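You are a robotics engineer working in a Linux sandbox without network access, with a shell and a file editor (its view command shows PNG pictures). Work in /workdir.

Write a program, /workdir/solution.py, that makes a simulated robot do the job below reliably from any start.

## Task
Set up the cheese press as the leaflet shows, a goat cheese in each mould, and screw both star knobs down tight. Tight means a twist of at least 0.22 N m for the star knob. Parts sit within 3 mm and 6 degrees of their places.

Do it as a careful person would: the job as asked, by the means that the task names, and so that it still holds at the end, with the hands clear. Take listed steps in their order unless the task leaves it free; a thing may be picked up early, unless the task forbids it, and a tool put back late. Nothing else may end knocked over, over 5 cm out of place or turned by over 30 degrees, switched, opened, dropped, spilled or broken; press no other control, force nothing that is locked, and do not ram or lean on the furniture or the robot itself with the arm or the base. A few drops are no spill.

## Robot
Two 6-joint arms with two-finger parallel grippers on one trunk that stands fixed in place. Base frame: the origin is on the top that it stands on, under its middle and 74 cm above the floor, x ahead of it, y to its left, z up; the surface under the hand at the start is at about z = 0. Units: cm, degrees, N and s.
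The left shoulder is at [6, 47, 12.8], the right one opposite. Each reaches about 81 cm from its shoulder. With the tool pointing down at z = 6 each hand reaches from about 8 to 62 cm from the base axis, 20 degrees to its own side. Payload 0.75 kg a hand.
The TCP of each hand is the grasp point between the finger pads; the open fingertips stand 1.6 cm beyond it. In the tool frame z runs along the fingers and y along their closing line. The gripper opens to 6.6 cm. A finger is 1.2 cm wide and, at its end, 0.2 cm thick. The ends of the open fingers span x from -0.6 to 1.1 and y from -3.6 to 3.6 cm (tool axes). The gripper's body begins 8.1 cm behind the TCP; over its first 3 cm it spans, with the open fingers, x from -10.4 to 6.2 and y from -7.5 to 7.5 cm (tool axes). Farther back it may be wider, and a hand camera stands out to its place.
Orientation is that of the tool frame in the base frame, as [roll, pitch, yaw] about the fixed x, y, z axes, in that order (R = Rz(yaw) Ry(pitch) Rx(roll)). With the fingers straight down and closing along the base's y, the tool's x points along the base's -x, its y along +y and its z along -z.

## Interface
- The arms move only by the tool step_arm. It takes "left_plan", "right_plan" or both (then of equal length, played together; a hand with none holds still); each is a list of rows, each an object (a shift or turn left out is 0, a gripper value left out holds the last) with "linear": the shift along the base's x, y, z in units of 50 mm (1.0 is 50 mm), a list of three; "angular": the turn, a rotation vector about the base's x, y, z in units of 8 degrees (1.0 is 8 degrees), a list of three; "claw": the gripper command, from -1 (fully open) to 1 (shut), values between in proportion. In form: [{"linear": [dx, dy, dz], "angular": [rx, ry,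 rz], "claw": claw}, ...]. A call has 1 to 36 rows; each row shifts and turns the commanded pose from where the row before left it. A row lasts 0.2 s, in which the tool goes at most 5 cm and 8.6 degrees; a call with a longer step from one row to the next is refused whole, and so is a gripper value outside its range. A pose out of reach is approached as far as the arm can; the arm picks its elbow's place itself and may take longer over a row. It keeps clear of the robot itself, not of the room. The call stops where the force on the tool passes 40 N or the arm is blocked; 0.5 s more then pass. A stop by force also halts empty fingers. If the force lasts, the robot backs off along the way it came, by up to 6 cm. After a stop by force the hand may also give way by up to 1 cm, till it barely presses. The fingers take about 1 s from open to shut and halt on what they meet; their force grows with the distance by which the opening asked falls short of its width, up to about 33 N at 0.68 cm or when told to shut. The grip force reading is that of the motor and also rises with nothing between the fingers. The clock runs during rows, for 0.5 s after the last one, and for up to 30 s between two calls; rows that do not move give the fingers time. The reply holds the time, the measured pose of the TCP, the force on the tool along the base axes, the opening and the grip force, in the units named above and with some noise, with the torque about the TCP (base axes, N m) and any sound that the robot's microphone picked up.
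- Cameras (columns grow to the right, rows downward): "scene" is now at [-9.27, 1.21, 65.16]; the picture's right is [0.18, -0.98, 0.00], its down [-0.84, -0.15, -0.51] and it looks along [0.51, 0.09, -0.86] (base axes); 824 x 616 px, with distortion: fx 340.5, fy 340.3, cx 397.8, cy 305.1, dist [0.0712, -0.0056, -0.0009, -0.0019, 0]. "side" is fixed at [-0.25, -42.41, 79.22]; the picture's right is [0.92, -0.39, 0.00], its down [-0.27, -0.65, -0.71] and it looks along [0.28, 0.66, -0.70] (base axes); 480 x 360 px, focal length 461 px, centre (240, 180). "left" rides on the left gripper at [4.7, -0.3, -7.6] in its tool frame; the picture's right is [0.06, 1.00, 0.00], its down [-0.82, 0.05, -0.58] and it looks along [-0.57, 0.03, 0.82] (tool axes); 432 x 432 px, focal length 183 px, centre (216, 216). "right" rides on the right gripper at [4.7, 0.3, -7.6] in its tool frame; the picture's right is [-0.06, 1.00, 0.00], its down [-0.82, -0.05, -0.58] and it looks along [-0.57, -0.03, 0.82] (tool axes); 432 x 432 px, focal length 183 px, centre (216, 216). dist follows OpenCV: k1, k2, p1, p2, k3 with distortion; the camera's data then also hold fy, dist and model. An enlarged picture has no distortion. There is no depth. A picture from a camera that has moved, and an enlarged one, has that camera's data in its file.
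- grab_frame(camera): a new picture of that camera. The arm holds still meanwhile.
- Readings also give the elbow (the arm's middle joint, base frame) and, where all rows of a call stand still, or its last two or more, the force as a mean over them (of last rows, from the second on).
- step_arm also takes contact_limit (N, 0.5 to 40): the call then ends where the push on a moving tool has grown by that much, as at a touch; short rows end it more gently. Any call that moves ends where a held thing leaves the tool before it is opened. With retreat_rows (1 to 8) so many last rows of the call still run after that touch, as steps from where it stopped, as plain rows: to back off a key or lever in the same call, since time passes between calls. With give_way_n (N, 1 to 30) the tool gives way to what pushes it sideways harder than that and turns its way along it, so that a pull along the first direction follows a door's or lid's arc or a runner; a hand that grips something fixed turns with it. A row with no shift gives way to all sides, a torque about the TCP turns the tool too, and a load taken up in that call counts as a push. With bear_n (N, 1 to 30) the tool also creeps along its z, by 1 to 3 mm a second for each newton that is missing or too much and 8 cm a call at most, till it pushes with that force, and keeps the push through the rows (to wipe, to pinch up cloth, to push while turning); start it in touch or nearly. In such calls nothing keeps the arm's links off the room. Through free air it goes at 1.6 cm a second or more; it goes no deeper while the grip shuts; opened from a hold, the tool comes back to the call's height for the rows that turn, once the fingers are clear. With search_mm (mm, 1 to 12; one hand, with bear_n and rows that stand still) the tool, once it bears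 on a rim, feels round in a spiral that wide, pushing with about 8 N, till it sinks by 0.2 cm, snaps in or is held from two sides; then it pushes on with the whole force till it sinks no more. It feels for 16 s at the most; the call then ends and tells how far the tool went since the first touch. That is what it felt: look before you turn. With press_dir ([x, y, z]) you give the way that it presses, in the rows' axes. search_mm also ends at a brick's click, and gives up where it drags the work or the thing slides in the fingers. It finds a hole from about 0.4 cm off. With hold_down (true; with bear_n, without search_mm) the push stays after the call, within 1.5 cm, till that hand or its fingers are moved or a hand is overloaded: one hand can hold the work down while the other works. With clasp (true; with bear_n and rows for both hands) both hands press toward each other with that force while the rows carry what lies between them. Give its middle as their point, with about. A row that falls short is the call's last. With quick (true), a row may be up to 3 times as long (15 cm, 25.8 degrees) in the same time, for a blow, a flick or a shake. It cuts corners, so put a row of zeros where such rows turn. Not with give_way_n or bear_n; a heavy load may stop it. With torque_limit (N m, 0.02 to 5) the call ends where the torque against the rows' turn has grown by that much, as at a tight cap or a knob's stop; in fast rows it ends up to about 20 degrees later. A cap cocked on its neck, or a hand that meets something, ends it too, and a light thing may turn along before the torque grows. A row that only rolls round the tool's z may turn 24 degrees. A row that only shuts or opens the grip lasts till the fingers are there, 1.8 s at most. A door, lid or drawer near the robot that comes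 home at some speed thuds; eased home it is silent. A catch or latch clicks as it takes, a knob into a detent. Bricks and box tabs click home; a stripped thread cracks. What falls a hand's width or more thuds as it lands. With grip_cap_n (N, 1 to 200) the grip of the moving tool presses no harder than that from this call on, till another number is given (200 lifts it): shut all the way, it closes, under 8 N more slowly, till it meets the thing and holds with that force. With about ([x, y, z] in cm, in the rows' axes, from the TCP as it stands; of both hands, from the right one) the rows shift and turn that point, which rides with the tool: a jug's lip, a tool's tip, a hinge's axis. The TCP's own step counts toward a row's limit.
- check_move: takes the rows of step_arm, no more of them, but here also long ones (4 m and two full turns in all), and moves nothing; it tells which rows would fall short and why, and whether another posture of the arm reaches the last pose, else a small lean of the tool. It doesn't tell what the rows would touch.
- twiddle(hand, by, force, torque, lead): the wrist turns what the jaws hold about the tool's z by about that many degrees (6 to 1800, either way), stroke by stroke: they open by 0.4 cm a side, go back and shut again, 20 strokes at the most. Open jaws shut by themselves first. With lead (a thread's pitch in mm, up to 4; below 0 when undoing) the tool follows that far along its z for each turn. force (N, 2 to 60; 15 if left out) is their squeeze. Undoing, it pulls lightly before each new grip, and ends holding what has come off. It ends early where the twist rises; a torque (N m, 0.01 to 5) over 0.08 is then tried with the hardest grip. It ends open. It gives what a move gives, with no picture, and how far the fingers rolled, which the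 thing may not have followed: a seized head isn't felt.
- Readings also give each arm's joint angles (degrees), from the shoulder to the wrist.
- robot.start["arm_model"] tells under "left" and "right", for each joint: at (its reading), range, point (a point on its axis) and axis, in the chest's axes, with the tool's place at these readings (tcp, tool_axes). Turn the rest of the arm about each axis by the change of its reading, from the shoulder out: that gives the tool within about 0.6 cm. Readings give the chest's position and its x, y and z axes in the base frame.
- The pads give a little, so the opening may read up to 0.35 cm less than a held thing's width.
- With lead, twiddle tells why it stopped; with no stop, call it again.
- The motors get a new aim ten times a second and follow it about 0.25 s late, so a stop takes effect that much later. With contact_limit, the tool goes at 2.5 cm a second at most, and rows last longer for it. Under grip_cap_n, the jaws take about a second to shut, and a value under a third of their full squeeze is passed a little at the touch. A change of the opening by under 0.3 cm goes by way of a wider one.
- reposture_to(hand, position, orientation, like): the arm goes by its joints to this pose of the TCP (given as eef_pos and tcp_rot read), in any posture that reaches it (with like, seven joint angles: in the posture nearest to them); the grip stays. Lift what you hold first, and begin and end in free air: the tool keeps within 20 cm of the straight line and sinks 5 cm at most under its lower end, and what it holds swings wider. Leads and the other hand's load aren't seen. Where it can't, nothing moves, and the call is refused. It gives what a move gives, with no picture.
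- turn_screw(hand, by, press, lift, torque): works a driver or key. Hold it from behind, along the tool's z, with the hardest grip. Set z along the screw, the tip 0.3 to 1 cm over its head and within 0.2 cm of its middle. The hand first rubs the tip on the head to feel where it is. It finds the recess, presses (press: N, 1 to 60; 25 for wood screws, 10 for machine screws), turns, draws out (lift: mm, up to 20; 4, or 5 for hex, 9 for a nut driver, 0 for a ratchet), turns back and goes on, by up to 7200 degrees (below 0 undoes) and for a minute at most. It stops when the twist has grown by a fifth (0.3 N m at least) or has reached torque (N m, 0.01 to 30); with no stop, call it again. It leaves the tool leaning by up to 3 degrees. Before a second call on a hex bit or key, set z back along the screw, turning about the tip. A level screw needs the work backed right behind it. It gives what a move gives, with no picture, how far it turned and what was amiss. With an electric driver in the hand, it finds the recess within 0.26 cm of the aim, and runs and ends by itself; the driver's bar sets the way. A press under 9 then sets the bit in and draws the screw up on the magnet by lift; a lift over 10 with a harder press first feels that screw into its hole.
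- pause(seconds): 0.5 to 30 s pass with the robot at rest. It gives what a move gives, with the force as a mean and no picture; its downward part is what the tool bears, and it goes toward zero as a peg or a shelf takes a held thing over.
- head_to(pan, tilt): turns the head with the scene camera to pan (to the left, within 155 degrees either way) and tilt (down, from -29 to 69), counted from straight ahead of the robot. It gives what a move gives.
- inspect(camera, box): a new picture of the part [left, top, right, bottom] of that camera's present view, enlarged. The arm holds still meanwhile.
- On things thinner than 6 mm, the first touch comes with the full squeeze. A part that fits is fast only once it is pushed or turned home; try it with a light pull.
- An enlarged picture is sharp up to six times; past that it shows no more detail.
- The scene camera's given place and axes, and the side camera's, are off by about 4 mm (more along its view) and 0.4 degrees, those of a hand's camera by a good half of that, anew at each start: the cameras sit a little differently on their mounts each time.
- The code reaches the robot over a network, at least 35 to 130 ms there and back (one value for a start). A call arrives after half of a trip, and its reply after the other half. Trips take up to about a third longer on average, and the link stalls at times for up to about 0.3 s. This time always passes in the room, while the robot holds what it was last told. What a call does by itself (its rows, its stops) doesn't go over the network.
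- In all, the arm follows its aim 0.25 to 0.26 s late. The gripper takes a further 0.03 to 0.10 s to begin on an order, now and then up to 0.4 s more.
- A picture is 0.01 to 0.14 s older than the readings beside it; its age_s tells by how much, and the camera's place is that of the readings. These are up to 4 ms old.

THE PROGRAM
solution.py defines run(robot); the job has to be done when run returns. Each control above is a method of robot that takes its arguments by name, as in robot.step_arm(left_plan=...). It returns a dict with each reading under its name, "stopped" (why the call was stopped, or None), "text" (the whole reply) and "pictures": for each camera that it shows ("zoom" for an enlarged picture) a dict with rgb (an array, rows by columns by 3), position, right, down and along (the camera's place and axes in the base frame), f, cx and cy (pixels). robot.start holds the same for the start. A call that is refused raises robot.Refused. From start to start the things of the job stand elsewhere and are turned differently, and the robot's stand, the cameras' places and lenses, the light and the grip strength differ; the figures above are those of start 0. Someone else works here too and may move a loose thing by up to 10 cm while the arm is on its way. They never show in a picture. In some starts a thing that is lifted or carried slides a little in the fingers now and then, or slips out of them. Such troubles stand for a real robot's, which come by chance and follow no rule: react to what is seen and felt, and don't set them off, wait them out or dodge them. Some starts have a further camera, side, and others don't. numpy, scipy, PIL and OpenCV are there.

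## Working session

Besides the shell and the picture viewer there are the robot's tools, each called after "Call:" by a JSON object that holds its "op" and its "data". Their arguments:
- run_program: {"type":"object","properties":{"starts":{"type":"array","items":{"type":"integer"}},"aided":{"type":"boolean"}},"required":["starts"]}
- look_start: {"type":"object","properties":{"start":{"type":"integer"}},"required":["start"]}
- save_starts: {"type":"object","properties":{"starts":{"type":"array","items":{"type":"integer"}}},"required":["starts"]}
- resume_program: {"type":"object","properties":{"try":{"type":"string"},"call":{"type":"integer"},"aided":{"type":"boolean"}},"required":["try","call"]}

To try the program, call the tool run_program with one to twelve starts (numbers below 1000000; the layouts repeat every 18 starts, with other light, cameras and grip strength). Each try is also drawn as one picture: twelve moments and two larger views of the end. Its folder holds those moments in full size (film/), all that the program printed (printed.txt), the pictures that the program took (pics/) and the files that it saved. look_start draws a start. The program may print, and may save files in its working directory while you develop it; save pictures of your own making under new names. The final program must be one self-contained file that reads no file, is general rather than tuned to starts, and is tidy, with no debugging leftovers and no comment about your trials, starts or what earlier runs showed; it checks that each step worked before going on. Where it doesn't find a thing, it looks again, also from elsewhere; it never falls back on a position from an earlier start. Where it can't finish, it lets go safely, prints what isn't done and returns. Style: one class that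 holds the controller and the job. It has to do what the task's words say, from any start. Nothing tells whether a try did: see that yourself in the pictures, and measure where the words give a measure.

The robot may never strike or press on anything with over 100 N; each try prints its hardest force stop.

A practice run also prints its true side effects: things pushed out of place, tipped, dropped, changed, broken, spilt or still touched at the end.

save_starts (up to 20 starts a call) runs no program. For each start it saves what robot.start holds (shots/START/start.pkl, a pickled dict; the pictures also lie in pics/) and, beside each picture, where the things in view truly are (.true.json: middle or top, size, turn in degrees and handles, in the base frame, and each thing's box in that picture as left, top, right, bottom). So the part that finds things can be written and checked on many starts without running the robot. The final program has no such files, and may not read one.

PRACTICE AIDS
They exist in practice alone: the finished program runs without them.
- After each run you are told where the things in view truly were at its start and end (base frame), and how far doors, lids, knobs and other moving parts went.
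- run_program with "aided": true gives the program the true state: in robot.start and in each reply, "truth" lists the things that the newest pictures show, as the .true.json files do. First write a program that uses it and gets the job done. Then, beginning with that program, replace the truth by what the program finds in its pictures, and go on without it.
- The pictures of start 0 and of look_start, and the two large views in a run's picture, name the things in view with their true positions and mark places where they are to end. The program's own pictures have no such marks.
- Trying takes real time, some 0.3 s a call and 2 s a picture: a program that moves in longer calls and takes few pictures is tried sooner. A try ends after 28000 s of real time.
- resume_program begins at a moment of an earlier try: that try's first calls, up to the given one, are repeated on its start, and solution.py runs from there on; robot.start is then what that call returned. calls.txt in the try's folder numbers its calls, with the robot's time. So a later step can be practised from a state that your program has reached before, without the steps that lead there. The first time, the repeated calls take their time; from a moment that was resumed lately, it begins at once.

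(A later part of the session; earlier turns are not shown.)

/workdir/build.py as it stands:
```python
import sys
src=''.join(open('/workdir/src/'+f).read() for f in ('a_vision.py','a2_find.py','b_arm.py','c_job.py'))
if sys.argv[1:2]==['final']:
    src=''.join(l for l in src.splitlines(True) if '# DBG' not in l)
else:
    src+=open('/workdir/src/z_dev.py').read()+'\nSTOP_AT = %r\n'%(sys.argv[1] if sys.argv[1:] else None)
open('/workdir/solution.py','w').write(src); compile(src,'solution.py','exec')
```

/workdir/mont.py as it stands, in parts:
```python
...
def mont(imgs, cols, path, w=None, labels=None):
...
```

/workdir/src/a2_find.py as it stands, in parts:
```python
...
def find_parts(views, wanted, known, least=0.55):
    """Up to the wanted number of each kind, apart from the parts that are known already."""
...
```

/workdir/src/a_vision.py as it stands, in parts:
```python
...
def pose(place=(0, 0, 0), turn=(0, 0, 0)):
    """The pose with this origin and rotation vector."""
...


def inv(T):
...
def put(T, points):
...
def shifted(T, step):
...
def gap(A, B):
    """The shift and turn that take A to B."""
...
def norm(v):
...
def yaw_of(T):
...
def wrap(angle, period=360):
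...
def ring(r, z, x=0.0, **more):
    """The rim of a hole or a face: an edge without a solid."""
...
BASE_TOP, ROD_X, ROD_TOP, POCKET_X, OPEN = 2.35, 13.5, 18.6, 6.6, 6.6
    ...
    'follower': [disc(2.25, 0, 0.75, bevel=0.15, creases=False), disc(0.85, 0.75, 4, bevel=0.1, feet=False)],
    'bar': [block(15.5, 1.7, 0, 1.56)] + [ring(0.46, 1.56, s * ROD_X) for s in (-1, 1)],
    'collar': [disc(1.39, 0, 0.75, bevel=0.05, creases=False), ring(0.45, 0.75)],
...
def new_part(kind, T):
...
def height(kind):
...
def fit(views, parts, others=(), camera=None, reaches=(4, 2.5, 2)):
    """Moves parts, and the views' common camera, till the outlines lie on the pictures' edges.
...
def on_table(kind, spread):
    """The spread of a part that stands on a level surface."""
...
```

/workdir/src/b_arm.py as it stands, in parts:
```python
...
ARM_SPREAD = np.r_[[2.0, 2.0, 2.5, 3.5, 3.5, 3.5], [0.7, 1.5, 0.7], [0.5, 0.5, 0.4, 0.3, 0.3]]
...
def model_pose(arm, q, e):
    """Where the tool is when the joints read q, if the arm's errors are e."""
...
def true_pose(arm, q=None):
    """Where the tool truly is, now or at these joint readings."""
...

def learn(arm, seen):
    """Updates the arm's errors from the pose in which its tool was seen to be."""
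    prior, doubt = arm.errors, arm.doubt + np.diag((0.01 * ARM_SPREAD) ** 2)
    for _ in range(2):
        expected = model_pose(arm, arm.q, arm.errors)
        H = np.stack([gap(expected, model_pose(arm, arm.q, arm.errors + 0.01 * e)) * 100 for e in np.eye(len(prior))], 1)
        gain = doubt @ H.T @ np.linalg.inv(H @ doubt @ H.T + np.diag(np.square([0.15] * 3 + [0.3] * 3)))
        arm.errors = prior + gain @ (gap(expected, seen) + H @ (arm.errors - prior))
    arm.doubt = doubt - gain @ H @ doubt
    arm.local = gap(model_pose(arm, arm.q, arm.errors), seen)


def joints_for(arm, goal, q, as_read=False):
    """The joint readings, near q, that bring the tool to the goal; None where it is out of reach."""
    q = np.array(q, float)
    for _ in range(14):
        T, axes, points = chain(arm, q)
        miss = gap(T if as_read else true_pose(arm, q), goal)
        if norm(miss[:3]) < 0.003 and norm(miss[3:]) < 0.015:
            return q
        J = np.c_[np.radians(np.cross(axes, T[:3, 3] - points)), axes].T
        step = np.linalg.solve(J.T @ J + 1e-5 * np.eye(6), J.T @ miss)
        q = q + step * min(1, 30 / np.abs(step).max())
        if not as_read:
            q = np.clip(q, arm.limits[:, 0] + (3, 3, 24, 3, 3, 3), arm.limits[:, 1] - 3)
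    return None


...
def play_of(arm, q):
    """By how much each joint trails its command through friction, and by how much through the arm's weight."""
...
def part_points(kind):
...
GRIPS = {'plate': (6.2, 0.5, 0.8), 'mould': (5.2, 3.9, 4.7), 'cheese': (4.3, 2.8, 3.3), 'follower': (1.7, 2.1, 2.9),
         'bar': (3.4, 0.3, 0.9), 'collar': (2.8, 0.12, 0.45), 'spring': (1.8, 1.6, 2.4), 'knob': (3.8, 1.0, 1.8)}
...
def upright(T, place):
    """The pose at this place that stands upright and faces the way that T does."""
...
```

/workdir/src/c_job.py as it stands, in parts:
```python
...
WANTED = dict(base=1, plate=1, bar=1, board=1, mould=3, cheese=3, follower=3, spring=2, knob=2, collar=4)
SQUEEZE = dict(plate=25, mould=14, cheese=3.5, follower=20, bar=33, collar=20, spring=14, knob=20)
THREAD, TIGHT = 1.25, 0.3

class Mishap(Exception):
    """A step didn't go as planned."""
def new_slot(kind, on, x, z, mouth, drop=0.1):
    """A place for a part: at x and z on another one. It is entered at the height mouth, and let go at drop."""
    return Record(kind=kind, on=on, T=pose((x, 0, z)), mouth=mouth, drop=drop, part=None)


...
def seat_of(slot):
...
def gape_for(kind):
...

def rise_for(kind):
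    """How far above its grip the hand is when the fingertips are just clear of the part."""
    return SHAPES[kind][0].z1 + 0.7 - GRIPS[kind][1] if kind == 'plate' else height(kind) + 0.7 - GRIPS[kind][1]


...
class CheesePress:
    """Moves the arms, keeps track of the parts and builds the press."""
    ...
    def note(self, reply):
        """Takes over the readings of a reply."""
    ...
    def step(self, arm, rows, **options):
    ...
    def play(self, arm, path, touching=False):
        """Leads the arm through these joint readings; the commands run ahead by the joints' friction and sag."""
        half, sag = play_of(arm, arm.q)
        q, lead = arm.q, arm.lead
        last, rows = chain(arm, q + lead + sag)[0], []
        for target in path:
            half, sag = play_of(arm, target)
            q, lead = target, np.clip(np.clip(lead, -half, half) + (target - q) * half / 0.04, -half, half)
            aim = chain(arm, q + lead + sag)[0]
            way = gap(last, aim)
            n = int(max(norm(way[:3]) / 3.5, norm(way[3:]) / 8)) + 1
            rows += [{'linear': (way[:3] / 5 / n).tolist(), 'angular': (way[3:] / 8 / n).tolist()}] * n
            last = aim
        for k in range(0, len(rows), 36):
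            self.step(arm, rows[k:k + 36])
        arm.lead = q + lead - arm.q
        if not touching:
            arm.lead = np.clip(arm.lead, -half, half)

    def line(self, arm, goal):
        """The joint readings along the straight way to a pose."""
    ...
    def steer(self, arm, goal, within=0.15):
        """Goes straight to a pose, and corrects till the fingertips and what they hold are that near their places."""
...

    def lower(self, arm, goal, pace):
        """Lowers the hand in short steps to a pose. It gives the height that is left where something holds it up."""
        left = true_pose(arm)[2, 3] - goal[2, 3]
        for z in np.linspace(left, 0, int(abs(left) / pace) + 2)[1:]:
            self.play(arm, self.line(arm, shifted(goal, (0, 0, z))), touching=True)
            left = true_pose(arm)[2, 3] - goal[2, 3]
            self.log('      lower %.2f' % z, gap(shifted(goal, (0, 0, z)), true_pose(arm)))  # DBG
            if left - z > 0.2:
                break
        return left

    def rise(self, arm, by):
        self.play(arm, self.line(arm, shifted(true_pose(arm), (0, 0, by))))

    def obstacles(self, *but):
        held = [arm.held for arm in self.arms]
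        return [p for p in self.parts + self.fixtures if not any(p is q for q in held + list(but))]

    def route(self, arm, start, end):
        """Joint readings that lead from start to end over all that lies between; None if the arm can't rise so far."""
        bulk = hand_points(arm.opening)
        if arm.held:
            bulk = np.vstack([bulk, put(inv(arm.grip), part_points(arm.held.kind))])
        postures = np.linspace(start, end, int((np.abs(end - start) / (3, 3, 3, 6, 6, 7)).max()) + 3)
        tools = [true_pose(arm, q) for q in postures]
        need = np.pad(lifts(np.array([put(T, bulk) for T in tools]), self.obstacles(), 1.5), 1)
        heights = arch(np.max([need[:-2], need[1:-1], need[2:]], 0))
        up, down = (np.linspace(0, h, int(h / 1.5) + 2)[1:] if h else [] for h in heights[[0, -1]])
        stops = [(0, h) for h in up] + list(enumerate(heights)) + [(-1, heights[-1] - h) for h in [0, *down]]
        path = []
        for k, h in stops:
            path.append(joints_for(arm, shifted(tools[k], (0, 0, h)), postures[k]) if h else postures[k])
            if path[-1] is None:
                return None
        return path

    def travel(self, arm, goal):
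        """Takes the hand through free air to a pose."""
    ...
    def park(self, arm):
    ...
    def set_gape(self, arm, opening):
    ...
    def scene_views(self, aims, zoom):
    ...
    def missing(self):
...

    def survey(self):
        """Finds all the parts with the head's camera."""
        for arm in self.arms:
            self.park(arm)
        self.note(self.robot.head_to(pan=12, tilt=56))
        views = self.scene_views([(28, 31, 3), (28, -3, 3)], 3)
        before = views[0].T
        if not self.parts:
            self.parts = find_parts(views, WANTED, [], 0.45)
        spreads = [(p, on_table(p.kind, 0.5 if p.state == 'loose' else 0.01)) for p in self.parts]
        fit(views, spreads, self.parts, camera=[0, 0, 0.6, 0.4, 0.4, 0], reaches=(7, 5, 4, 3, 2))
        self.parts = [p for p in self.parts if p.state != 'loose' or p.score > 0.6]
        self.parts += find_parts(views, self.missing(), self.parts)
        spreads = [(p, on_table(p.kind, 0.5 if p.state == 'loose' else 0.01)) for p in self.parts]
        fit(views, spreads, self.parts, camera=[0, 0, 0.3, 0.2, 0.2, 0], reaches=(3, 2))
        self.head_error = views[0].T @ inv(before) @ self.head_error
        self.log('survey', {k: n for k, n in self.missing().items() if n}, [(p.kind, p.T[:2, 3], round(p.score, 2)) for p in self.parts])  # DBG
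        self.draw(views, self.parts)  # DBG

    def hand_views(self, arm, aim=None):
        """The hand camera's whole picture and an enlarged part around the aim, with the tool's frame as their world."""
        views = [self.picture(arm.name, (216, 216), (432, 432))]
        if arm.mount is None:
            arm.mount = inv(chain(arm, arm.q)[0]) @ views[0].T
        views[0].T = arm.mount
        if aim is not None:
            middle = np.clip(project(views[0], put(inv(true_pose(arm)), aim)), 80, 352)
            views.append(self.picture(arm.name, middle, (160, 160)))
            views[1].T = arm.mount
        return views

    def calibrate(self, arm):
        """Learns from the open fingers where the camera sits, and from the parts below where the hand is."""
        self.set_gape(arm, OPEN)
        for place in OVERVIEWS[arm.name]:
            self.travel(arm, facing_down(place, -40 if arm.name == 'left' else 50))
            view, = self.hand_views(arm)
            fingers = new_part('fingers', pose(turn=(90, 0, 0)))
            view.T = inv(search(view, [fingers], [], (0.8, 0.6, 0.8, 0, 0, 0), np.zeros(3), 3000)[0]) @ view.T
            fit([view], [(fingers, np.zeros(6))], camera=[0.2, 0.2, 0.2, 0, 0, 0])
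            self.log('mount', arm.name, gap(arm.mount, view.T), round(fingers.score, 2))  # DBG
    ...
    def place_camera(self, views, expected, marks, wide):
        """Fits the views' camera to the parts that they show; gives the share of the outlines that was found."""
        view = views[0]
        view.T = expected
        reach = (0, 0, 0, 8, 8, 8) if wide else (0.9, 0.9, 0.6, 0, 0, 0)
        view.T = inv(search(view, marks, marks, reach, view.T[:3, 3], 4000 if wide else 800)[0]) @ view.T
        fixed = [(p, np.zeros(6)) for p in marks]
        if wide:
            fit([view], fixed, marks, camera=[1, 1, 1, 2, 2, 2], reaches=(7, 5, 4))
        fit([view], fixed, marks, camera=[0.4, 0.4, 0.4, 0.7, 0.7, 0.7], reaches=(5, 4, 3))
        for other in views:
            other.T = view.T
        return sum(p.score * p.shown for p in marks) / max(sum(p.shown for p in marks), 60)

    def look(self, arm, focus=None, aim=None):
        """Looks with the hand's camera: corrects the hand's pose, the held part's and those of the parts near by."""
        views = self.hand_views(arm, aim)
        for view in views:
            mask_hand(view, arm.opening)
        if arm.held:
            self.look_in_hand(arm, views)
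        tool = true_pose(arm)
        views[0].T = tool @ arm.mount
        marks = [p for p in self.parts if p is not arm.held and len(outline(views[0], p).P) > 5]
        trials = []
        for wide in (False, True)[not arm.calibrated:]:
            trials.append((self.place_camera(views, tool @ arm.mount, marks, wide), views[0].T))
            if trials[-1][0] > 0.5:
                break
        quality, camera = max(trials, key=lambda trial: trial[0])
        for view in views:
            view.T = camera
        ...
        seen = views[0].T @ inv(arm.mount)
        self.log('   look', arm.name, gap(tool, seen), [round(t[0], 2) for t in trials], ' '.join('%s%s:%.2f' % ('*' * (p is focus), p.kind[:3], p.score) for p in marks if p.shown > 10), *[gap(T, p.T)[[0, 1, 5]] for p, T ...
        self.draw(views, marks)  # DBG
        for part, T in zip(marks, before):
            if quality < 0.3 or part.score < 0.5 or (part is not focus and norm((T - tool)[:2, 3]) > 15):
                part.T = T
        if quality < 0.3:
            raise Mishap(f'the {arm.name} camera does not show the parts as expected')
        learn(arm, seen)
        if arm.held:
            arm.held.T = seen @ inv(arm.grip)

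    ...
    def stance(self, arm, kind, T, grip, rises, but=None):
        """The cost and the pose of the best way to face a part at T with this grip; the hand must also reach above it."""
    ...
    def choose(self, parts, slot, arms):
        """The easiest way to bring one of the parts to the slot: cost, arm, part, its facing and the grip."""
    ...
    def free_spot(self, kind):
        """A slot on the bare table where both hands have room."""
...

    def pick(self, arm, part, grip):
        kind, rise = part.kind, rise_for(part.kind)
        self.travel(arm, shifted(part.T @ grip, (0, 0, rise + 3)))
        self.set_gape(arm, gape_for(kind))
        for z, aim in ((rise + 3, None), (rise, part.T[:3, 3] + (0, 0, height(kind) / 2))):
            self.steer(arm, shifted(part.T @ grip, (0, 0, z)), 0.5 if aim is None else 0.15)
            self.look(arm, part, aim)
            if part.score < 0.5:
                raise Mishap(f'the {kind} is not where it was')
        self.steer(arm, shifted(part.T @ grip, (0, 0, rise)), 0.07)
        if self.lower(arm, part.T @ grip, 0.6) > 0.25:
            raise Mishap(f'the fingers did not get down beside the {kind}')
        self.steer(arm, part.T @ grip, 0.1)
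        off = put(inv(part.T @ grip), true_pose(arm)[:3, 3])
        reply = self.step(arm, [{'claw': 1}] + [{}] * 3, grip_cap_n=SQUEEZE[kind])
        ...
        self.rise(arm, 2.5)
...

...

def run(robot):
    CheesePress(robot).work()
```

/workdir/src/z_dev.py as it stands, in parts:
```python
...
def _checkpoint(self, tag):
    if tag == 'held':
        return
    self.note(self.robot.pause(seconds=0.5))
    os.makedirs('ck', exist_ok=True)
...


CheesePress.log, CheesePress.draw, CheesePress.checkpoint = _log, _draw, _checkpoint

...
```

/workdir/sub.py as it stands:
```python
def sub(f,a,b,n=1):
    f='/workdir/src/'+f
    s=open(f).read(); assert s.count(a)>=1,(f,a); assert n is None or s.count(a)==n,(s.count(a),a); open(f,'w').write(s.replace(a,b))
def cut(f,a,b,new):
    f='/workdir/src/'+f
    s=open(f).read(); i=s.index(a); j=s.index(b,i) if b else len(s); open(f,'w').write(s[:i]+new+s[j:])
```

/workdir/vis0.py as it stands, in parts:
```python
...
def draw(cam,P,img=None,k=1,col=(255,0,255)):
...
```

```bash
cd /workdir && cat > pr.sh <<'E'
#!/bin/bash
grep -v '^$' runs/$1/printed.txt | sed 's/np.float64//g; s/array//g' | cut -c1-${2:-230}
E
chmod +x pr.sh; ./pr.sh 009_start3; ./pr.sh 009_start13; cat > ov.py <<'E'
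import sys,glob,cv2
from mont import mont
run=sys.argv[1]; a,b=int(sys.argv[2]),int(sys.argv[3])
fs=[f for f in sorted(glob.glob(f'runs/{run}/ov/*.jpg')) if a<=int(f.split('/')[-1][:4])<=b]
ims=[];lab=[]
for f in fs:
    im=cv2.imread(f)[...,::-1]
    if im.shape[0]!=432: im=cv2.resize(im,(864,432*864//im.shape[1]*im.shape[0]//432))
    for k in range(0,im.shape[1],432): ims.append(im[:,k:k+432]); lab.append(f.split('/')[-1][:-4])
mont(ims[:16],4 if len(ims)>6 else 3 if len(ims)>4 else 2,'pics/a.png',labels=lab,w=None if len(ims)>6 else 576 if len(ims)>4 else 800); print(len(ims))
E
python3 ov.py 009_start3 8 30
```

```text
   6    9 survey {} [('base', ([17.79,  4.74]), 0.79), ('plate', ([33.81,  0.49]), 1.0), ('bar', ([47.1,  2. ]), 1.0), ('board', ([28.85, 36.19]), 0.9), ('mould', ([18.62, 26.25]), 0.96), ('mould', ([36.71, 26.25]), 0.84), ('mould
   7   14 ======== checkpoint plate
   7   14 carry plate [33.81  0.49] left cost 0.6 yaw -87 tilt 10
  10   20 mount left [ 0.3  -0.08 -0.3   0.    0.    0.  ] 0.95
  11   20    look left [ 0.33  0.26  0.12  0.05  0.81 -0.22] [0.89] bas:0.86 pla:0.85 bar:1.00 boa:0.98 mou:0.91 mou:0.76 mou:0.94 che:0.93 che:1.00 che:0.98 fol:0.84 fol:0.89 spr:0.94 spr:0.92 kno:1.00 kno:0.86 col:1.00 col:0.87 
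  14   27     steer 1 miss 0.39
  15   27    look left [-0.23 -0.3   0.23 -0.21 -0.07 -0.03] [0.92] bas:0.92 *pla:0.97 bar:0.92 col:1.00 col:0.84 [ 0.11 -0.04  0.09]
  16   28     steer 1 miss 0.07
  18   28    look left [ 0.05 -0.    0.02  0.15 -0.04 -0.13] [0.93] *pla:0.96 col:0.88 col:0.98 [ 0.07 -0.01 -0.12]
  19   30     steer 1 miss 0.07
  20   31       lower 0.57 [-0.06  0.12  0.01  0.07  0.11  0.51]
  21   31       lower 0.00 [ 0.    0.03  0.05 -0.14  0.2   0.39]
  21   31     steer 0 miss 0.05
  22   33   gripped plate 6.14 22.4 [ 0.02  0.01 -0.05]
  25   34     in hand [ 0.01  0.03 -0.09 -0.18 -0.01  0.44] 0.96 315
  25   34    look left [ 0.01 -0.04  0.01  0.36  0.12  0.11] [0.87] col:0.97
  27   38     in hand [ 0.   -0.   -0.01  0.    0.07  0.03] 0.98 177
  27   38    look left [-0.01  0.19 -0.04  0.66  0.2  -0.31] [0.22, 0.23] bas:0.90
Traceback (most recent call last):
  File "solution.py", line 1244, in run
    job.work()
    ~~~~~~~~^^
  File "solution.py", line 1155, in work
    self.fill(slot)
    ~~~~~~~~~^^^^^^
  File "solution.py", line 1142, in fill
    self.carry(way, slot)
    ~~~~~~~~~~^^^^^^^^^^^
  File "solution.py", line 1124, in carry
    self.put_down(arm, slot)
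    ~~~~~~~~~~~~~^^^^^^^^^^^
  File "solution.py", line 1088, in put_down
    self.look(arm)
    ~~~~~~~~~^^^^^
  File "solution.py", line 1000, in look
    raise Mishap(f'the {arm.name} camera does not show the parts as expected')
<run_path>.Mishap: the left camera does not show the parts as expected
END 27 38.2 
   6    6 survey {} [('base', ([17.36,  5.66]), 0.77), ('plate', ([30.73, -4.61]), 0.99), ('bar', ([46.53,  4.59]), 1.0), ('board', ([29.13, 36.46]), 0.81), ('mould', ([14.02, 27.58]), 0.94), ('mould', ([23.15, 26.43]), 0.8), ('mo
   7   10 ======== checkpoint plate
   7   10 carry plate [30.73 -4.61] right cost 0.5 yaw 97 tilt 10
  10   15 mount right [-0.31 -0.01  0.06  0.    0.    0.  ] 0.91
  11   15    look right [-0.47  0.06 -0.29 -0.45  0.19  4.13] [0.86] bas:0.82 pla:0.93 bar:0.99 boa:0.99 mou:0.56 che:0.87 fol:0.78 spr:1.00 spr:0.92 kno:0.95 col:1.00 col:0.86 col:1.00 col:0.95
  15   21     steer 2 miss 0.30
  16   21    look right [ 0.37 -0.1   0.02 -0.22 -0.41 -0.01] [0.57] bas:0.88 *pla:0.63 boa:0.76 mou:0.60 mou:0.52 mou:0.59 che:0.95 che:0.93 che:0.96 fol:0.13 fol:0.09 fol:0.19 spr:0.68 spr:0.66 kno:0.64 kno:0.62 col:0.92 [-0.3  
  17   23     steer 1 miss 0.14
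  19   23    look right [ 0.11 -0.04  0.04 -0.01  0.05  0.09] [0.64] bas:0.92 *pla:0.66 boa:0.82 mou:0.60 mou:0.61 mou:0.65 che:0.91 che:0.93 che:0.83 fol:0.00 fol:0.19 spr:0.67 spr:0.58 kno:0.62 kno:0.42 col:0.94 [ 0.07 -0.02  0.
  21   25     steer 2 miss 0.05
  22   26       lower 0.87 [-0.01  0.22  0.2   0.62 -0.13 -0.06]
Traceback (most recent call last):
  File "solution.py", line 1244, in run
    job.work()
    ~~~~~~~~^^
  File "solution.py", line 1155, in work
    self.fill(slot)
    ~~~~~~~~~^^^^^^
  File "solution.py", line 1142, in fill
    self.carry(way, slot)
    ~~~~~~~~~~^^^^^^^^^^^
  File "solution.py", line 1122, in carry
    self.pick(arm, part, grip)
    ~~~~~~~~~^^^^^^^^^^^^^^^^^
  File "solution.py", line 1066, in pick
    raise Mishap(f'the fingers did not get down beside the {kind}')
<run_path>.Mishap: the fingers did not get down beside the plate
END 22 26.1 
10
```

View /workdir/pics/a.png

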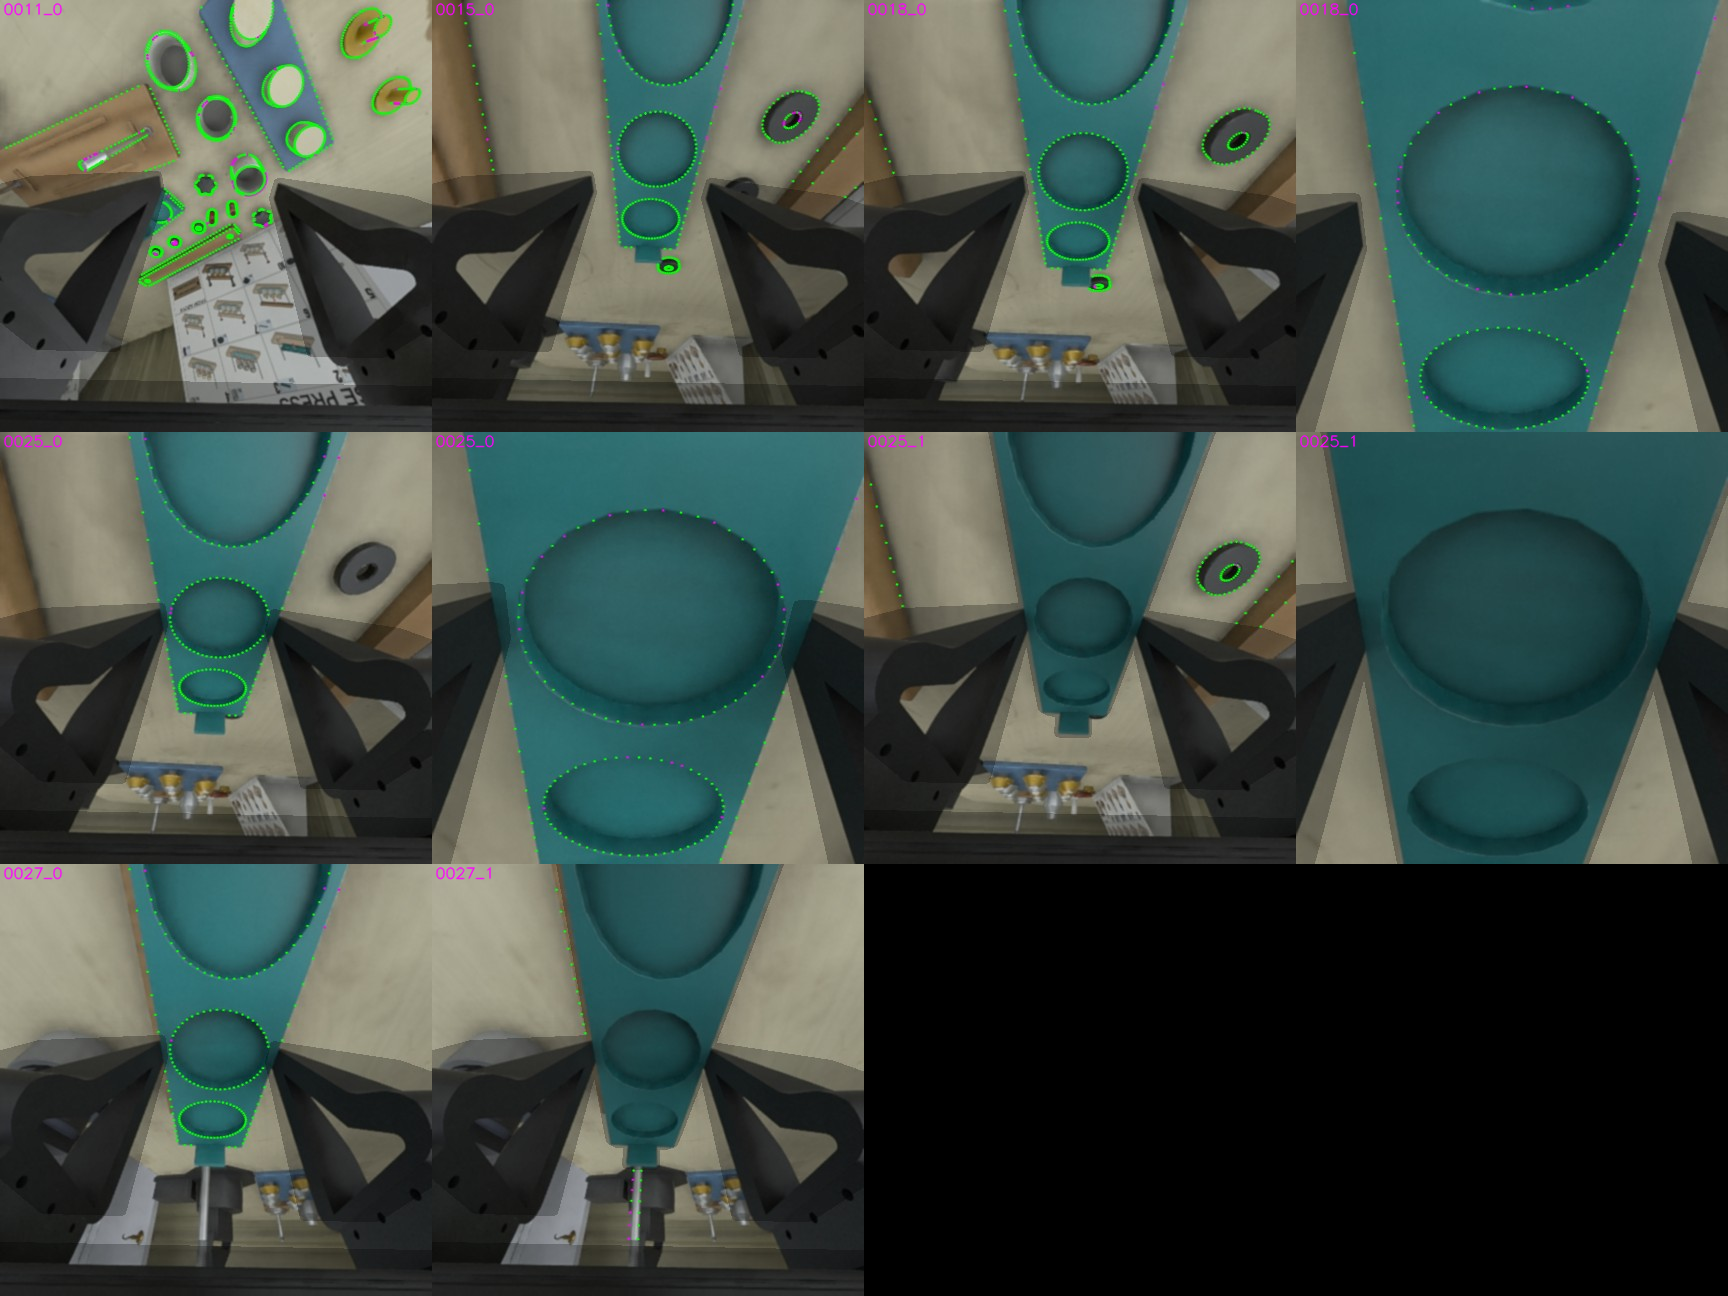

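```bash
cd /workdir && python3 - <<'E'
from sub import *
cut('b_arm.py','def learn','def joints_for','''def learn(arm, q, seen):
    """Updates the arm's errors from the pose in which its tool was seen to be at these joint readings."""
    prior, doubt = arm.errors, arm.doubt + np.diag((0.01 * ARM_SPREAD) ** 2)
    for _ in range(2):
        expected = model_pose(arm, q, arm.errors)
        H = np.stack([gap(expected, model_pose(arm, q, arm.errors + 0.01 * e)) * 100 for e in np.eye(len(prior))], 1)
        gain = doubt @ H.T @ np.linalg.inv(H @ doubt @ H.T + np.diag(np.square([0.15] * 3 + [0.3] * 3)))
        arm.errors = prior + gain @ (gap(expected, seen) + H @ (arm.errors - prior))
    arm.doubt = doubt - gain @ H @ doubt
    arm.local = gap(model_pose(arm, q, arm.errors), seen)


''')
sub('a_vision.py',"[ring(0.46, 1.56, s * ROD_X) for","[ring(0.46, 1.56, s * ROD_X, weight=1.6) for")
sub('c_job.py',"learn(arm, seen)","learn(arm, arm.q, seen)")
sub('c_job.py',"max(sum(p.shown for p in marks), 60)","max(sum(p.shown for p in marks), 12)")
sub('c_job.py',"drop=drop, part=None)","drop=drop, part=None, rehearsal=None)")
sub('c_job.py',"""        for k in range(0, len(rows), 36):
            self.step(arm, rows[k:k + 36])
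""","""        q0, lead0 = arm.q, arm.lead  # DBG
        for k in range(0, len(rows), 36):
            self.step(arm, rows[k:k + 36])
        self.record(arm, q0, lead0, q, lead, len(rows), touching)  # DBG
""")
sub('z_dev.py',"CheesePress.log,","""def _record(self, arm, *a):
    with open('plays.pkl', 'ab') as f:
        pickle.dump((self.robot.n, arm.name, *a, arm.q, play_of(arm, arm.q), arm.held and arm.held.kind, self.robot.last[arm.name + '_contact_force']), f)


CheesePress.record = _record
CheesePress.log,""")
cut('c_job.py','    def lower','    def rise','''    def lower(self, arm, goal, pace):
        """Lowers the hand in short steps to a pose. It gives the height that is left where something holds it up."""
        left = true_pose(arm)[2, 3] - goal[2, 3]
        for z in np.linspace(left, 0, int(abs(left) / pace) + 2)[1:]:
            for touching in (True, False):
                self.play(arm, self.line(arm, shifted(goal, (0, 0, z))), touching)
                left = true_pose(arm)[2, 3] - goal[2, 3]
                self.log('      lower %.2f' % z, gap(shifted(goal, (0, 0, z)), true_pose(arm)), self.robot.last[arm.name + '_contact_force'])  # DBG
                if left - z < 0.15:
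                    break
                arm.lead = np.clip(arm.lead, -play_of(arm, arm.q)[0], play_of(arm, arm.q)[0])
            else:
                break
        return left

''')
cut('c_job.py','    def survey','    def hand_views','''    def survey(self):
        """Finds all the parts with the head's camera."""
        for arm in self.arms:
            self.park(arm)
        self.note(self.robot.head_to(pan=12, tilt=56))
        views = self.scene_views([(30, 31, 3), (30, -3, 3)], 2.9)
        before = views[0].T
        if not self.parts:
            self.parts = find_parts(views, WANTED, [], 0.45)

        def fit_all(camera, reaches):
            standing = self.standing()
            fit(views, [(p, on_table(p.kind, 0.5 * (p.state == 'loose'))) for p in standing], self.parts, camera, reaches)
        known = self.slots[0].part is not None
        fit_all([0.3 * known, 0.3 * known, 0.6, 0.4, 0.4, 0.3 * known], (7, 5, 4, 3, 2))
        self.parts = [p for p in self.parts if p.state != 'loose' or p.score > 0.65]
        self.parts += find_parts(views, self.missing(), self.parts)
        fit_all([0.1 * known, 0.1 * known, 0.3, 0.2, 0.2, 0.1 * known], (3, 2))
        self.head_error = views[0].T @ inv(before) @ self.head_error
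        self.log('survey', {k: n for k, n in self.missing().items() if n}, ' '.join('%s(%.1f,%.1f):%.2f' % (p.kind[:3], *p.T[:2, 3], p.score) for p in self.parts))  # DBG
        self.draw(views, self.parts)  # DBG
        if not known:
            base, = (p for p in self.parts if p.kind == 'base')
            base.T = upright(pose(turn=(0, 0, wrap(yaw_of(base.T) + 90, 180) - 90)), base.T[:3, 3])
            base.state, self.slots[0].part = 'anchor', base
            edge = max(put(p.T, part_points(p.kind))[:, 0].max() for p in self.parts)
            self.fixtures.append(new_part('leaflet', pose((edge + 1.3, 0, 0))))

    def look_from_head(self, arm):
        """Corrects the hand's pose by how the head's camera shows the long part that it holds over the press."""
        part, base = arm.held, self.slots[0].part
        views = self.scene_views([(part.T[:3, 3] + base.T[:3, 3]) / 2], 3.6)
        press = [(p, np.zeros(6)) for p in self.parts if p.state in ('anchor', 'set')]
        fit(views, press, self.parts, camera=[0.15, 0.15, 0.1, 0.1, 0.1, 0.15], reaches=(5, 3, 2))
        before = part.T
        fit(views, [(part, np.array([0.06, 0.2, 0.06, 0.15, 0.05, 0.2]))], self.parts, reaches=(6, 4, 3, 2))
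        self.log('   head', gap(before, part.T), round(base.score, 2), round(part.score, 2))  # DBG
        self.draw(views, self.parts)  # DBG
        if base.score < 0.3:
            raise Mishap('the base is not where it was')
        if part.score > 0.4:
            arm.local = gap(model_pose(arm, arm.q, arm.errors), part.T @ arm.grip)

''')
cut('c_job.py','    def obstacles','    def route','''    def standing(self):
        return [p for p in self.parts if p.state != 'held']

    def obstacles(self, but=None):
        return [p for p in self.standing() + self.fixtures if p is not but]

''')
sub('c_job.py',"marks = [p for p in self.parts if p is not arm.held and len","marks = [p for p in self.standing() if len")
cut('c_job.py','    def pick','def run(','''    def forget(self, part):
        self.parts = [p for p in self.parts if p is not part]

    def pick(self, arm, part, grip):
        kind, rise, expected = part.kind, rise_for(part.kind), part.T[:3, 3]
        self.travel(arm, shifted(part.T @ grip, (0, 0, rise + 3)))
        self.set_gape(arm, gape_for(kind))
        for z, aim in ((rise + 3, None), (rise, expected + (0, 0, height(kind) / 2))):
            self.steer(arm, shifted(part.T @ grip, (0, 0, z)), 0.7 if aim is None else 0.2)
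            self.look(arm, part, aim)
            if part.score < (0.75 if kind in LONG else 0.55) or norm(part.T[:3, 3] - expected) > 0.9:
                self.forget(part)
                raise Mishap(f'the {kind} is not where it was')
        self.steer(arm, shifted(part.T @ grip, (0, 0, rise)), 0.07)
        if self.lower(arm, part.T @ grip, 0.6) > 0.25:
            raise Mishap(f'the fingers did not get down beside the {kind}')
        self.steer(arm, part.T @ grip, 0.1)
        off = put(inv(part.T @ grip), true_pose(arm)[:3, 3])
        reply = self.step(arm, [{'claw': 1}] + [{}] * 3, grip_cap_n=SQUEEZE[kind])
        self.log('  gripped', kind, arm.opening, reply[arm.name + '_finger_force'], off)  # DBG
        if not -0.6 < arm.opening - GRIPS[kind][0] < 0.25:
            raise Mishap(f'the fingers did not close on the {kind}')
        arm.held, arm.grip, part.state = part, grip @ pose(off * (1, 0, 1)), 'held'
        self.rise(arm, 2.5)
        self.look(arm, aim=part.T[:3, 3] + (0, 0, height(kind) / 2))

    def facing_for(self, arm, slot, grip):
        """How a part that is held with this grip is best turned in the slot."""
        facing = self.stance(arm, slot.kind, seat_of(slot), grip, (slot.drop, slot.mouth + 3.5))[1]
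        if facing is None:
            raise Mishap(f'there is no room to set the {slot.kind} down')
        return inv(seat_of(slot)) @ facing

    def rehearse(self, arm, slot, grip):
        """Takes the empty hand to where it will hold a part that hides the press, and notes how it lies there."""
        turn = self.facing_for(arm, slot, grip)
        for z in (3, 1.2):
            goal = shifted(seat_of(slot) @ turn @ grip, (0, 0, slot.mouth + z))
            self.travel(arm, goal) if z == 3 else self.steer(arm, goal)
            self.look(arm, aim=put(seat_of(slot) @ turn, (ROD_X, 0, slot.mouth)))
        slot.rehearsal = arm, arm.q, true_pose(arm)

    def put_down(self, arm, slot):
        """Brings the held part over the slot and lowers it in."""
        kind, turn = slot.kind, self.facing_for(arm, slot, arm.grip)

        def hand_at(z, miss=(0, 0, 0)):
            return seat_of(slot) @ turn @ pose((*miss[:2], z), (0, 0, miss[2])) @ arm.grip
        self.travel(arm, hand_at(slot.mouth + 3.5))
        if slot.rehearsal and slot.rehearsal[0] is arm:
            learn(*slot.rehearsal)
        self.look(arm)
        depth = max(slot.mouth - (0.3 if kind == 'knob' else 0.7), slot.drop)
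        for k, miss in enumerate([(0, 0, 0), (0, 0, 0), (0.12, 0, 0), (-0.12, 0, 0), (0, 0.1, 0), (0, -0.1, 0)]):
            if k < 2 and kind in LONG:
                self.steer(arm, hand_at(slot.mouth + 1.2), 0.12)
                self.look(arm)
                self.look_from_head(arm)
            elif k < 2:
                self.steer(arm, hand_at(slot.mouth + 3.2), 0.12)
                self.look(arm, aim=put(seat_of(slot), (0, 0, slot.mouth + 1.5)))
            self.steer(arm, hand_at(slot.mouth + 0.35, miss), 0.05)
            left = self.lower(arm, hand_at(depth, miss), 0.25)
            self.log('  entered' if left < 0.2 else '  BLOCKED', kind, k, 'left %.2f' % left)  # DBG
            if left < 0.2:
                break
        else:
            raise Mishap(f'the {kind} did not go into its place')
        if kind != 'knob' and depth > slot.drop:
            left = self.lower(arm, hand_at(slot.drop, miss), 0.5)
            self.log('  seated', kind, 'left %.2f' % left)  # DBG
            if left > 0.35:
                raise Mishap(f'the {kind} is stuck on its way down')

    def release(self, arm):
        part = arm.held
        self.play(arm, [arm.q])
        self.set_gape(arm, gape_for(part.kind))
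        arm.held, part.state = None, 'loose'
        return part

    def fetch(self, slot):
        """Picks up a part for the slot. It gives the arm, and where that is to take it: the slot or a place for the other arm."""
        parts = [p for p in self.parts if p.kind == slot.kind and p.state == 'loose']
        way = self.choose(parts, slot, self.arms)
        if way[0] > 5 and slot.kind not in LONG:
            spot = self.free_spot(slot.kind)
            first = self.choose(parts, spot, self.arms)
            if max(first[0], self.choose([new_part(slot.kind, spot.T)], slot, self.arms)[0]) + 2 < way[0]:
                way, slot = first, spot
        if way[0] == np.inf:
            raise Mishap(f'no {slot.kind} can be reached')
        _, arm, part, part.T, grip = way
        self.log('fetch', part.kind, part.T[:2, 3], arm.name, 'cost %.1f' % way[0], 'yaw %.0f' % yaw_of(part.T), grip[:3, 2], '' if slot.on else slot.T[:2, 3])  # DBG
        for other in self.arms:
            if other is not arm:
                self.park(other)
        if not arm.calibrated:
            self.calibrate(arm)
        if slot.kind in LONG and not (slot.rehearsal and slot.rehearsal[0] is arm):
            self.rehearse(arm, slot, grip)
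        self.pick(arm, part, grip)
        return arm, slot

    def fill(self, slot):
        arm = next((arm for arm in self.arms if arm.held), None)
        if arm is None:
            arm, slot = self.fetch(slot)
        elif self.stance(arm, slot.kind, seat_of(slot), arm.grip, (slot.drop, slot.mouth + 3.5))[0] > 10:
            slot = self.free_spot(slot.kind)
        self.put_down(arm, slot)
        part = self.release(arm)
        part.T = upright(part.T, seat_of(slot)[:3, 3])
        part.state, slot.part = 'set' if slot.on else 'loose', part
        self.rise(arm, rise_for(part.kind) + slot.mouth * (slot.mouth > 1) + 1)
        self.look(arm, part, part.T[:3, 3] + (0, 0, height(part.kind)))

    def recover(self):
        """Gets the hands clear after a mishap, and takes stock."""
        for arm in self.arms:
            self.note(self.robot.pause(seconds=0.5))
            if arm.held and arm.opening < GRIPS[arm.held.kind][0] - 0.8:
                self.forget(arm.held)
                arm.held = None
            if not arm.held and arm.opening < OPEN - 0.5:
                self.set_gape(arm, min(arm.opening + 1, OPEN))
        self.survey()

    def work(self):
        if not self.parts:  # DBG
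            self.survey()
        for slot in self.slots:
            for _ in range(4):
                if slot.part or slot.kind == 'knob':
                    break
                try:
                    self.checkpoint(slot.kind)  # DBG
                    self.fill(slot)
                except Mishap as mishap:
                    self.log('MISHAP', mishap)  # DBG
                    self.recover()
            else:
                return


''')
sub('c_job.py',"THREAD, TIGHT","LONG = ('plate', 'bar')\nTHREAD, TIGHT")
sub('z_dev.py',"""    if tag == 'held':
        return
""","")
E
python3 build.py follower
```

```text
(no output)
```

Call:
{"op": "run_program", "data": {"starts": [3,13], "aided": true}}

```text
start 3: the program ran to its end; ended at 323 s after 315 calls; force stops 0; side effects: none; picture: runs/010_start3/film.png
truly, at the start (base frame, cm): press base middle [17.5, 4.7, 9.4], turned -108.0 degrees; drain plate middle [33.5, 0.4, 1.5], turned -87.0 degrees; cheese mould middle [18.3, 26.1, 2.8], turned -88.0 degrees; goat cheese middle [20.5, 36.0, 3.1], turned -90.0 degrees; follower middle [20.0, 45.3, 2.0], turned -52.0 degrees; cheese mould middle [26.3, 27.0, 2.8], turned -85.0 degrees; goat cheese middle [28.5, 36.0, 3.1], turned -90.0 degrees; follower middle [30.0, 47.2, 2.0], turned -87.0 degrees; cheese mould middle [36.3, 26.1, 2.8], turned -96.0 degrees; goat cheese middle [36.5, 36.0, 3.1], turned -90.0 degrees; follower middle [39.5, 49.0, 2.0], turned -112.0 degrees; press bar middle [46.8, 1.9, 0.8], turned -90.0 degrees; spring collar middle [37.3, -15.2, 0.4], turned -95.0 degrees; spring collar middle [41.4, 3.4, 0.4], turned -99.0 degrees; spring middle [40.3, 15.4, 1.8], turned -86.0 degrees; spring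 collar middle [41.1, -2.6, 0.4], turned -104.0 degrees
truly, at the end (base frame, cm): press base middle [17.5, 4.7, 9.4], turned -108.0 degrees; drain plate middle [17.5, 4.8, 3.9], turned -108.0 degrees; cheese mould middle [19.4, 11.1, 5.6], turned -136.0 degrees; goat cheese middle [19.4, 11.0, 5.1], turned -137.0 degrees; follower middle [20.0, 45.3, 2.0], turned -52.0 degrees; cheese mould middle [17.4, 4.8, 5.6], turned -126.0 degrees; goat cheese middle [17.5, 4.6, 5.1], turned -138.0 degrees; follower middle [30.0, 47.2, 2.0], turned -87.0 degrees; cheese mould middle [15.4, -1.5, 5.6], turned -129.0 degrees; goat cheese middle [15.5, -1.4, 5.1], turned -156.0 degrees; follower middle [39.5, 49.0, 2.0], turned -112.0 degrees; press bar middle [46.8, 1.9, 0.8], turned -90.0 degrees; spring collar middle [37.3, -15.2, 0.4], turned -95.0 degrees; spring collar middle [41.4, 3.4, 0.4], turned -99.0 degrees; spring middle [40.3, 15.4, 1.8], turned -86.0 degrees; spring collar middle [41.1, -2.6, 0.4], turned -104.0 degrees
 302  312       lower 0.22 [-0.04  0.02  0.04 -0.35  0.21 -0.13] [-0.2, 0.1, 2.9]
 303  313       lower 0.00 [-0.04 -0.06  0.06 -0.34  0.2  -0.13] [0.2, -0.4, 3.7]
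 303  313   entered cheese 0 left 0.06
 304  314       lower 1.61 [-0.05  0.02  0.07 -0.25  0.23 -0.13] [0.8, -0.8, 2.8]
 305  314       lower 1.21 [-0.08  0.11  0.08 -0.24  0.22 -0.12] [-0.1, -0.9, 3.4]
 306  315       lower 0.80 [-0.04  0.11  0.09 -0.24  0.22 -0.12] [-0.2, -0.6, 3.1]
 307  316       lower 0.40 [-0.11  0.16  0.12 -0.34  0.2  -0.11] [0.5, -1.2, 3.0]
 308  317       lower 0.00 [-0.01 -0.06  0.24 -0.51  0.06 -0.11] [-0.1, 2.3, 1.4]
 309  318       lower 0.00 [ 0.01 -0.08  0.11 -0.51  0.06 -0.11] [0.8, 0.5, 2.6]
 309  318   seated cheese left 0.11
 314  322    look left [-0.    0.08  0.03  0.18 -0.   -0.06] [0.8] bas:0.82 pla:0.92 bar:0.97 mou:0.86 mou:0.93 mou:0.81 che:1.00 che:0.76 *che:0.46 spr:1.00 spr:0.87 kno:0.86 col:0.84 col:0.94 [-0.    0.04  0.  ]
 315  323 ======== checkpoint follower
END 315 323.4

start 13: the program ran to its end; ended at 351 s after 359 calls; force stops 0; side effects: none; picture: runs/010_start13/film.png
truly, at the start (base frame, cm): press base middle [17.8, 5.7, 9.4], turned -94.0 degrees; drain plate middle [31.1, -4.6, 1.5], turned -84.0 degrees; cheese mould middle [14.5, 27.6, 2.8], turned -93.0 degrees; goat cheese middle [21.7, 36.6, 3.1], turned -91.0 degrees; follower middle [19.1, 49.1, 2.0], turned -125.0 degrees; cheese mould middle [23.7, 26.4, 2.8], turned -92.0 degrees; goat cheese middle [29.7, 36.4, 3.1], turned -91.0 degrees; follower middle [30.0, 46.7, 2.0], turned -87.0 degrees; cheese mould middle [35.6, 25.2, 2.8], turned -92.0 degrees; goat cheese middle [37.7, 36.2, 3.1], turned -91.0 degrees; follower middle [38.9, 46.2, 2.0], turned -74.0 degrees; press bar middle [47.0, 4.5, 0.8], turned -90.0 degrees; spring collar middle [41.4, -11.9, 0.4], turned -93.0 degrees; spring collar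 middle [39.6, 1.5, 0.4], turned -97.0 degrees; spring middle [31.1, 11.7, 1.8], turned -114.0 degrees; spring collar middle [41.6, -3.9, 0.4], turned -83.0 degrees
truly, at the end (base frame, cm): press base middle [17.8, 5.7, 9.4], turned -94.0 degrees; drain plate middle [17.7, 5.6, 3.9], turned -94.0 degrees; cheese mould middle [17.3, -1.0, 5.6], turned -158.0 degrees; goat cheese middle [18.3, 12.4, 5.1], turned -125.0 degrees; follower middle [19.1, 49.1, 2.0], turned -125.0 degrees; cheese mould middle [17.7, 5.6, 5.6], turned -79.0 degrees; goat cheese middle [35.2, -2.9, 1.9], turned -121.0 degrees; follower middle [30.0, 46.7, 2.0], turned -87.0 degrees; cheese mould middle [18.2, 12.2, 5.6], turned -126.0 degrees; goat cheese middle [28.9, 0.5, 1.9], turned -122.0 degrees; follower middle [38.9, 46.2, 2.0], turned -74.0 degrees; press bar middle [47.0, 4.5, 0.8], turned -90.0 degrees; spring collar middle [41.4, -11.9, 0.4], turned -93.0 degrees; spring collar middle [39.6, 1.5, 0.4], turned -97.0 degrees; spring middle [31.1, 11.7, 1.8], turned -114.0 degrees; spring collar middle [41.6, -3.9, 0.4], turned -83.0 degrees
.6,49.4):0.83 spr(30.7,11.8):0.92 spr(40.7,25.1):0.92 kno(27.8,19.3):0.83 kno(35.8,15.9):0.82 col(41.0,-11.7):0.98 col(41.3,-3.7):0.92 col(39.2,1.7):0.90 col(41.0,11.6):0.88
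 339  332 ======== checkpoint cheese
 341  338     in hand [-0.01  0.01  0.02 -0.12  0.04  0.  ] 0.98 64
 341  338    look left [ 0.19 -0.07  0.05  0.03  0.42  0.18] [0.85] bas:0.42 che:0.94 col:0.90 col:0.86
 346  343     steer 5 miss 0.11
 348  343     in hand [-0.   -0.    0.01 -0.01  0.02  0.  ] 0.95 130
 348  343    look left [ 0.    0.03  0.05 -0.2   0.07  0.05] [0.81] bas:0.75 bar:1.00 che:0.85 col:0.81 col:0.88
 352  347     steer 4 miss 0.06
 353  347       lower 0.17 [ 0.03  0.   -0.12  0.4   0.27 -0.13] [1.6, -2.4, 1.0]
 354  348       lower 0.00 [ 0.08 -0.03  0.14  0.38  0.13 -0.12] [1.5, -1.4, -4.0]
 354  348   entered cheese 0 left 0.14
 359  351    look left [-0.01 -0.01  0.03  0.01 -0.12  0.06] [0.69] bas:0.50 bar:1.00 *che:0.90 che:0.82 col:0.90 col:1.00 col:0.93 [ 0.42 -0.29  0.  ]
END 359 351.2
```

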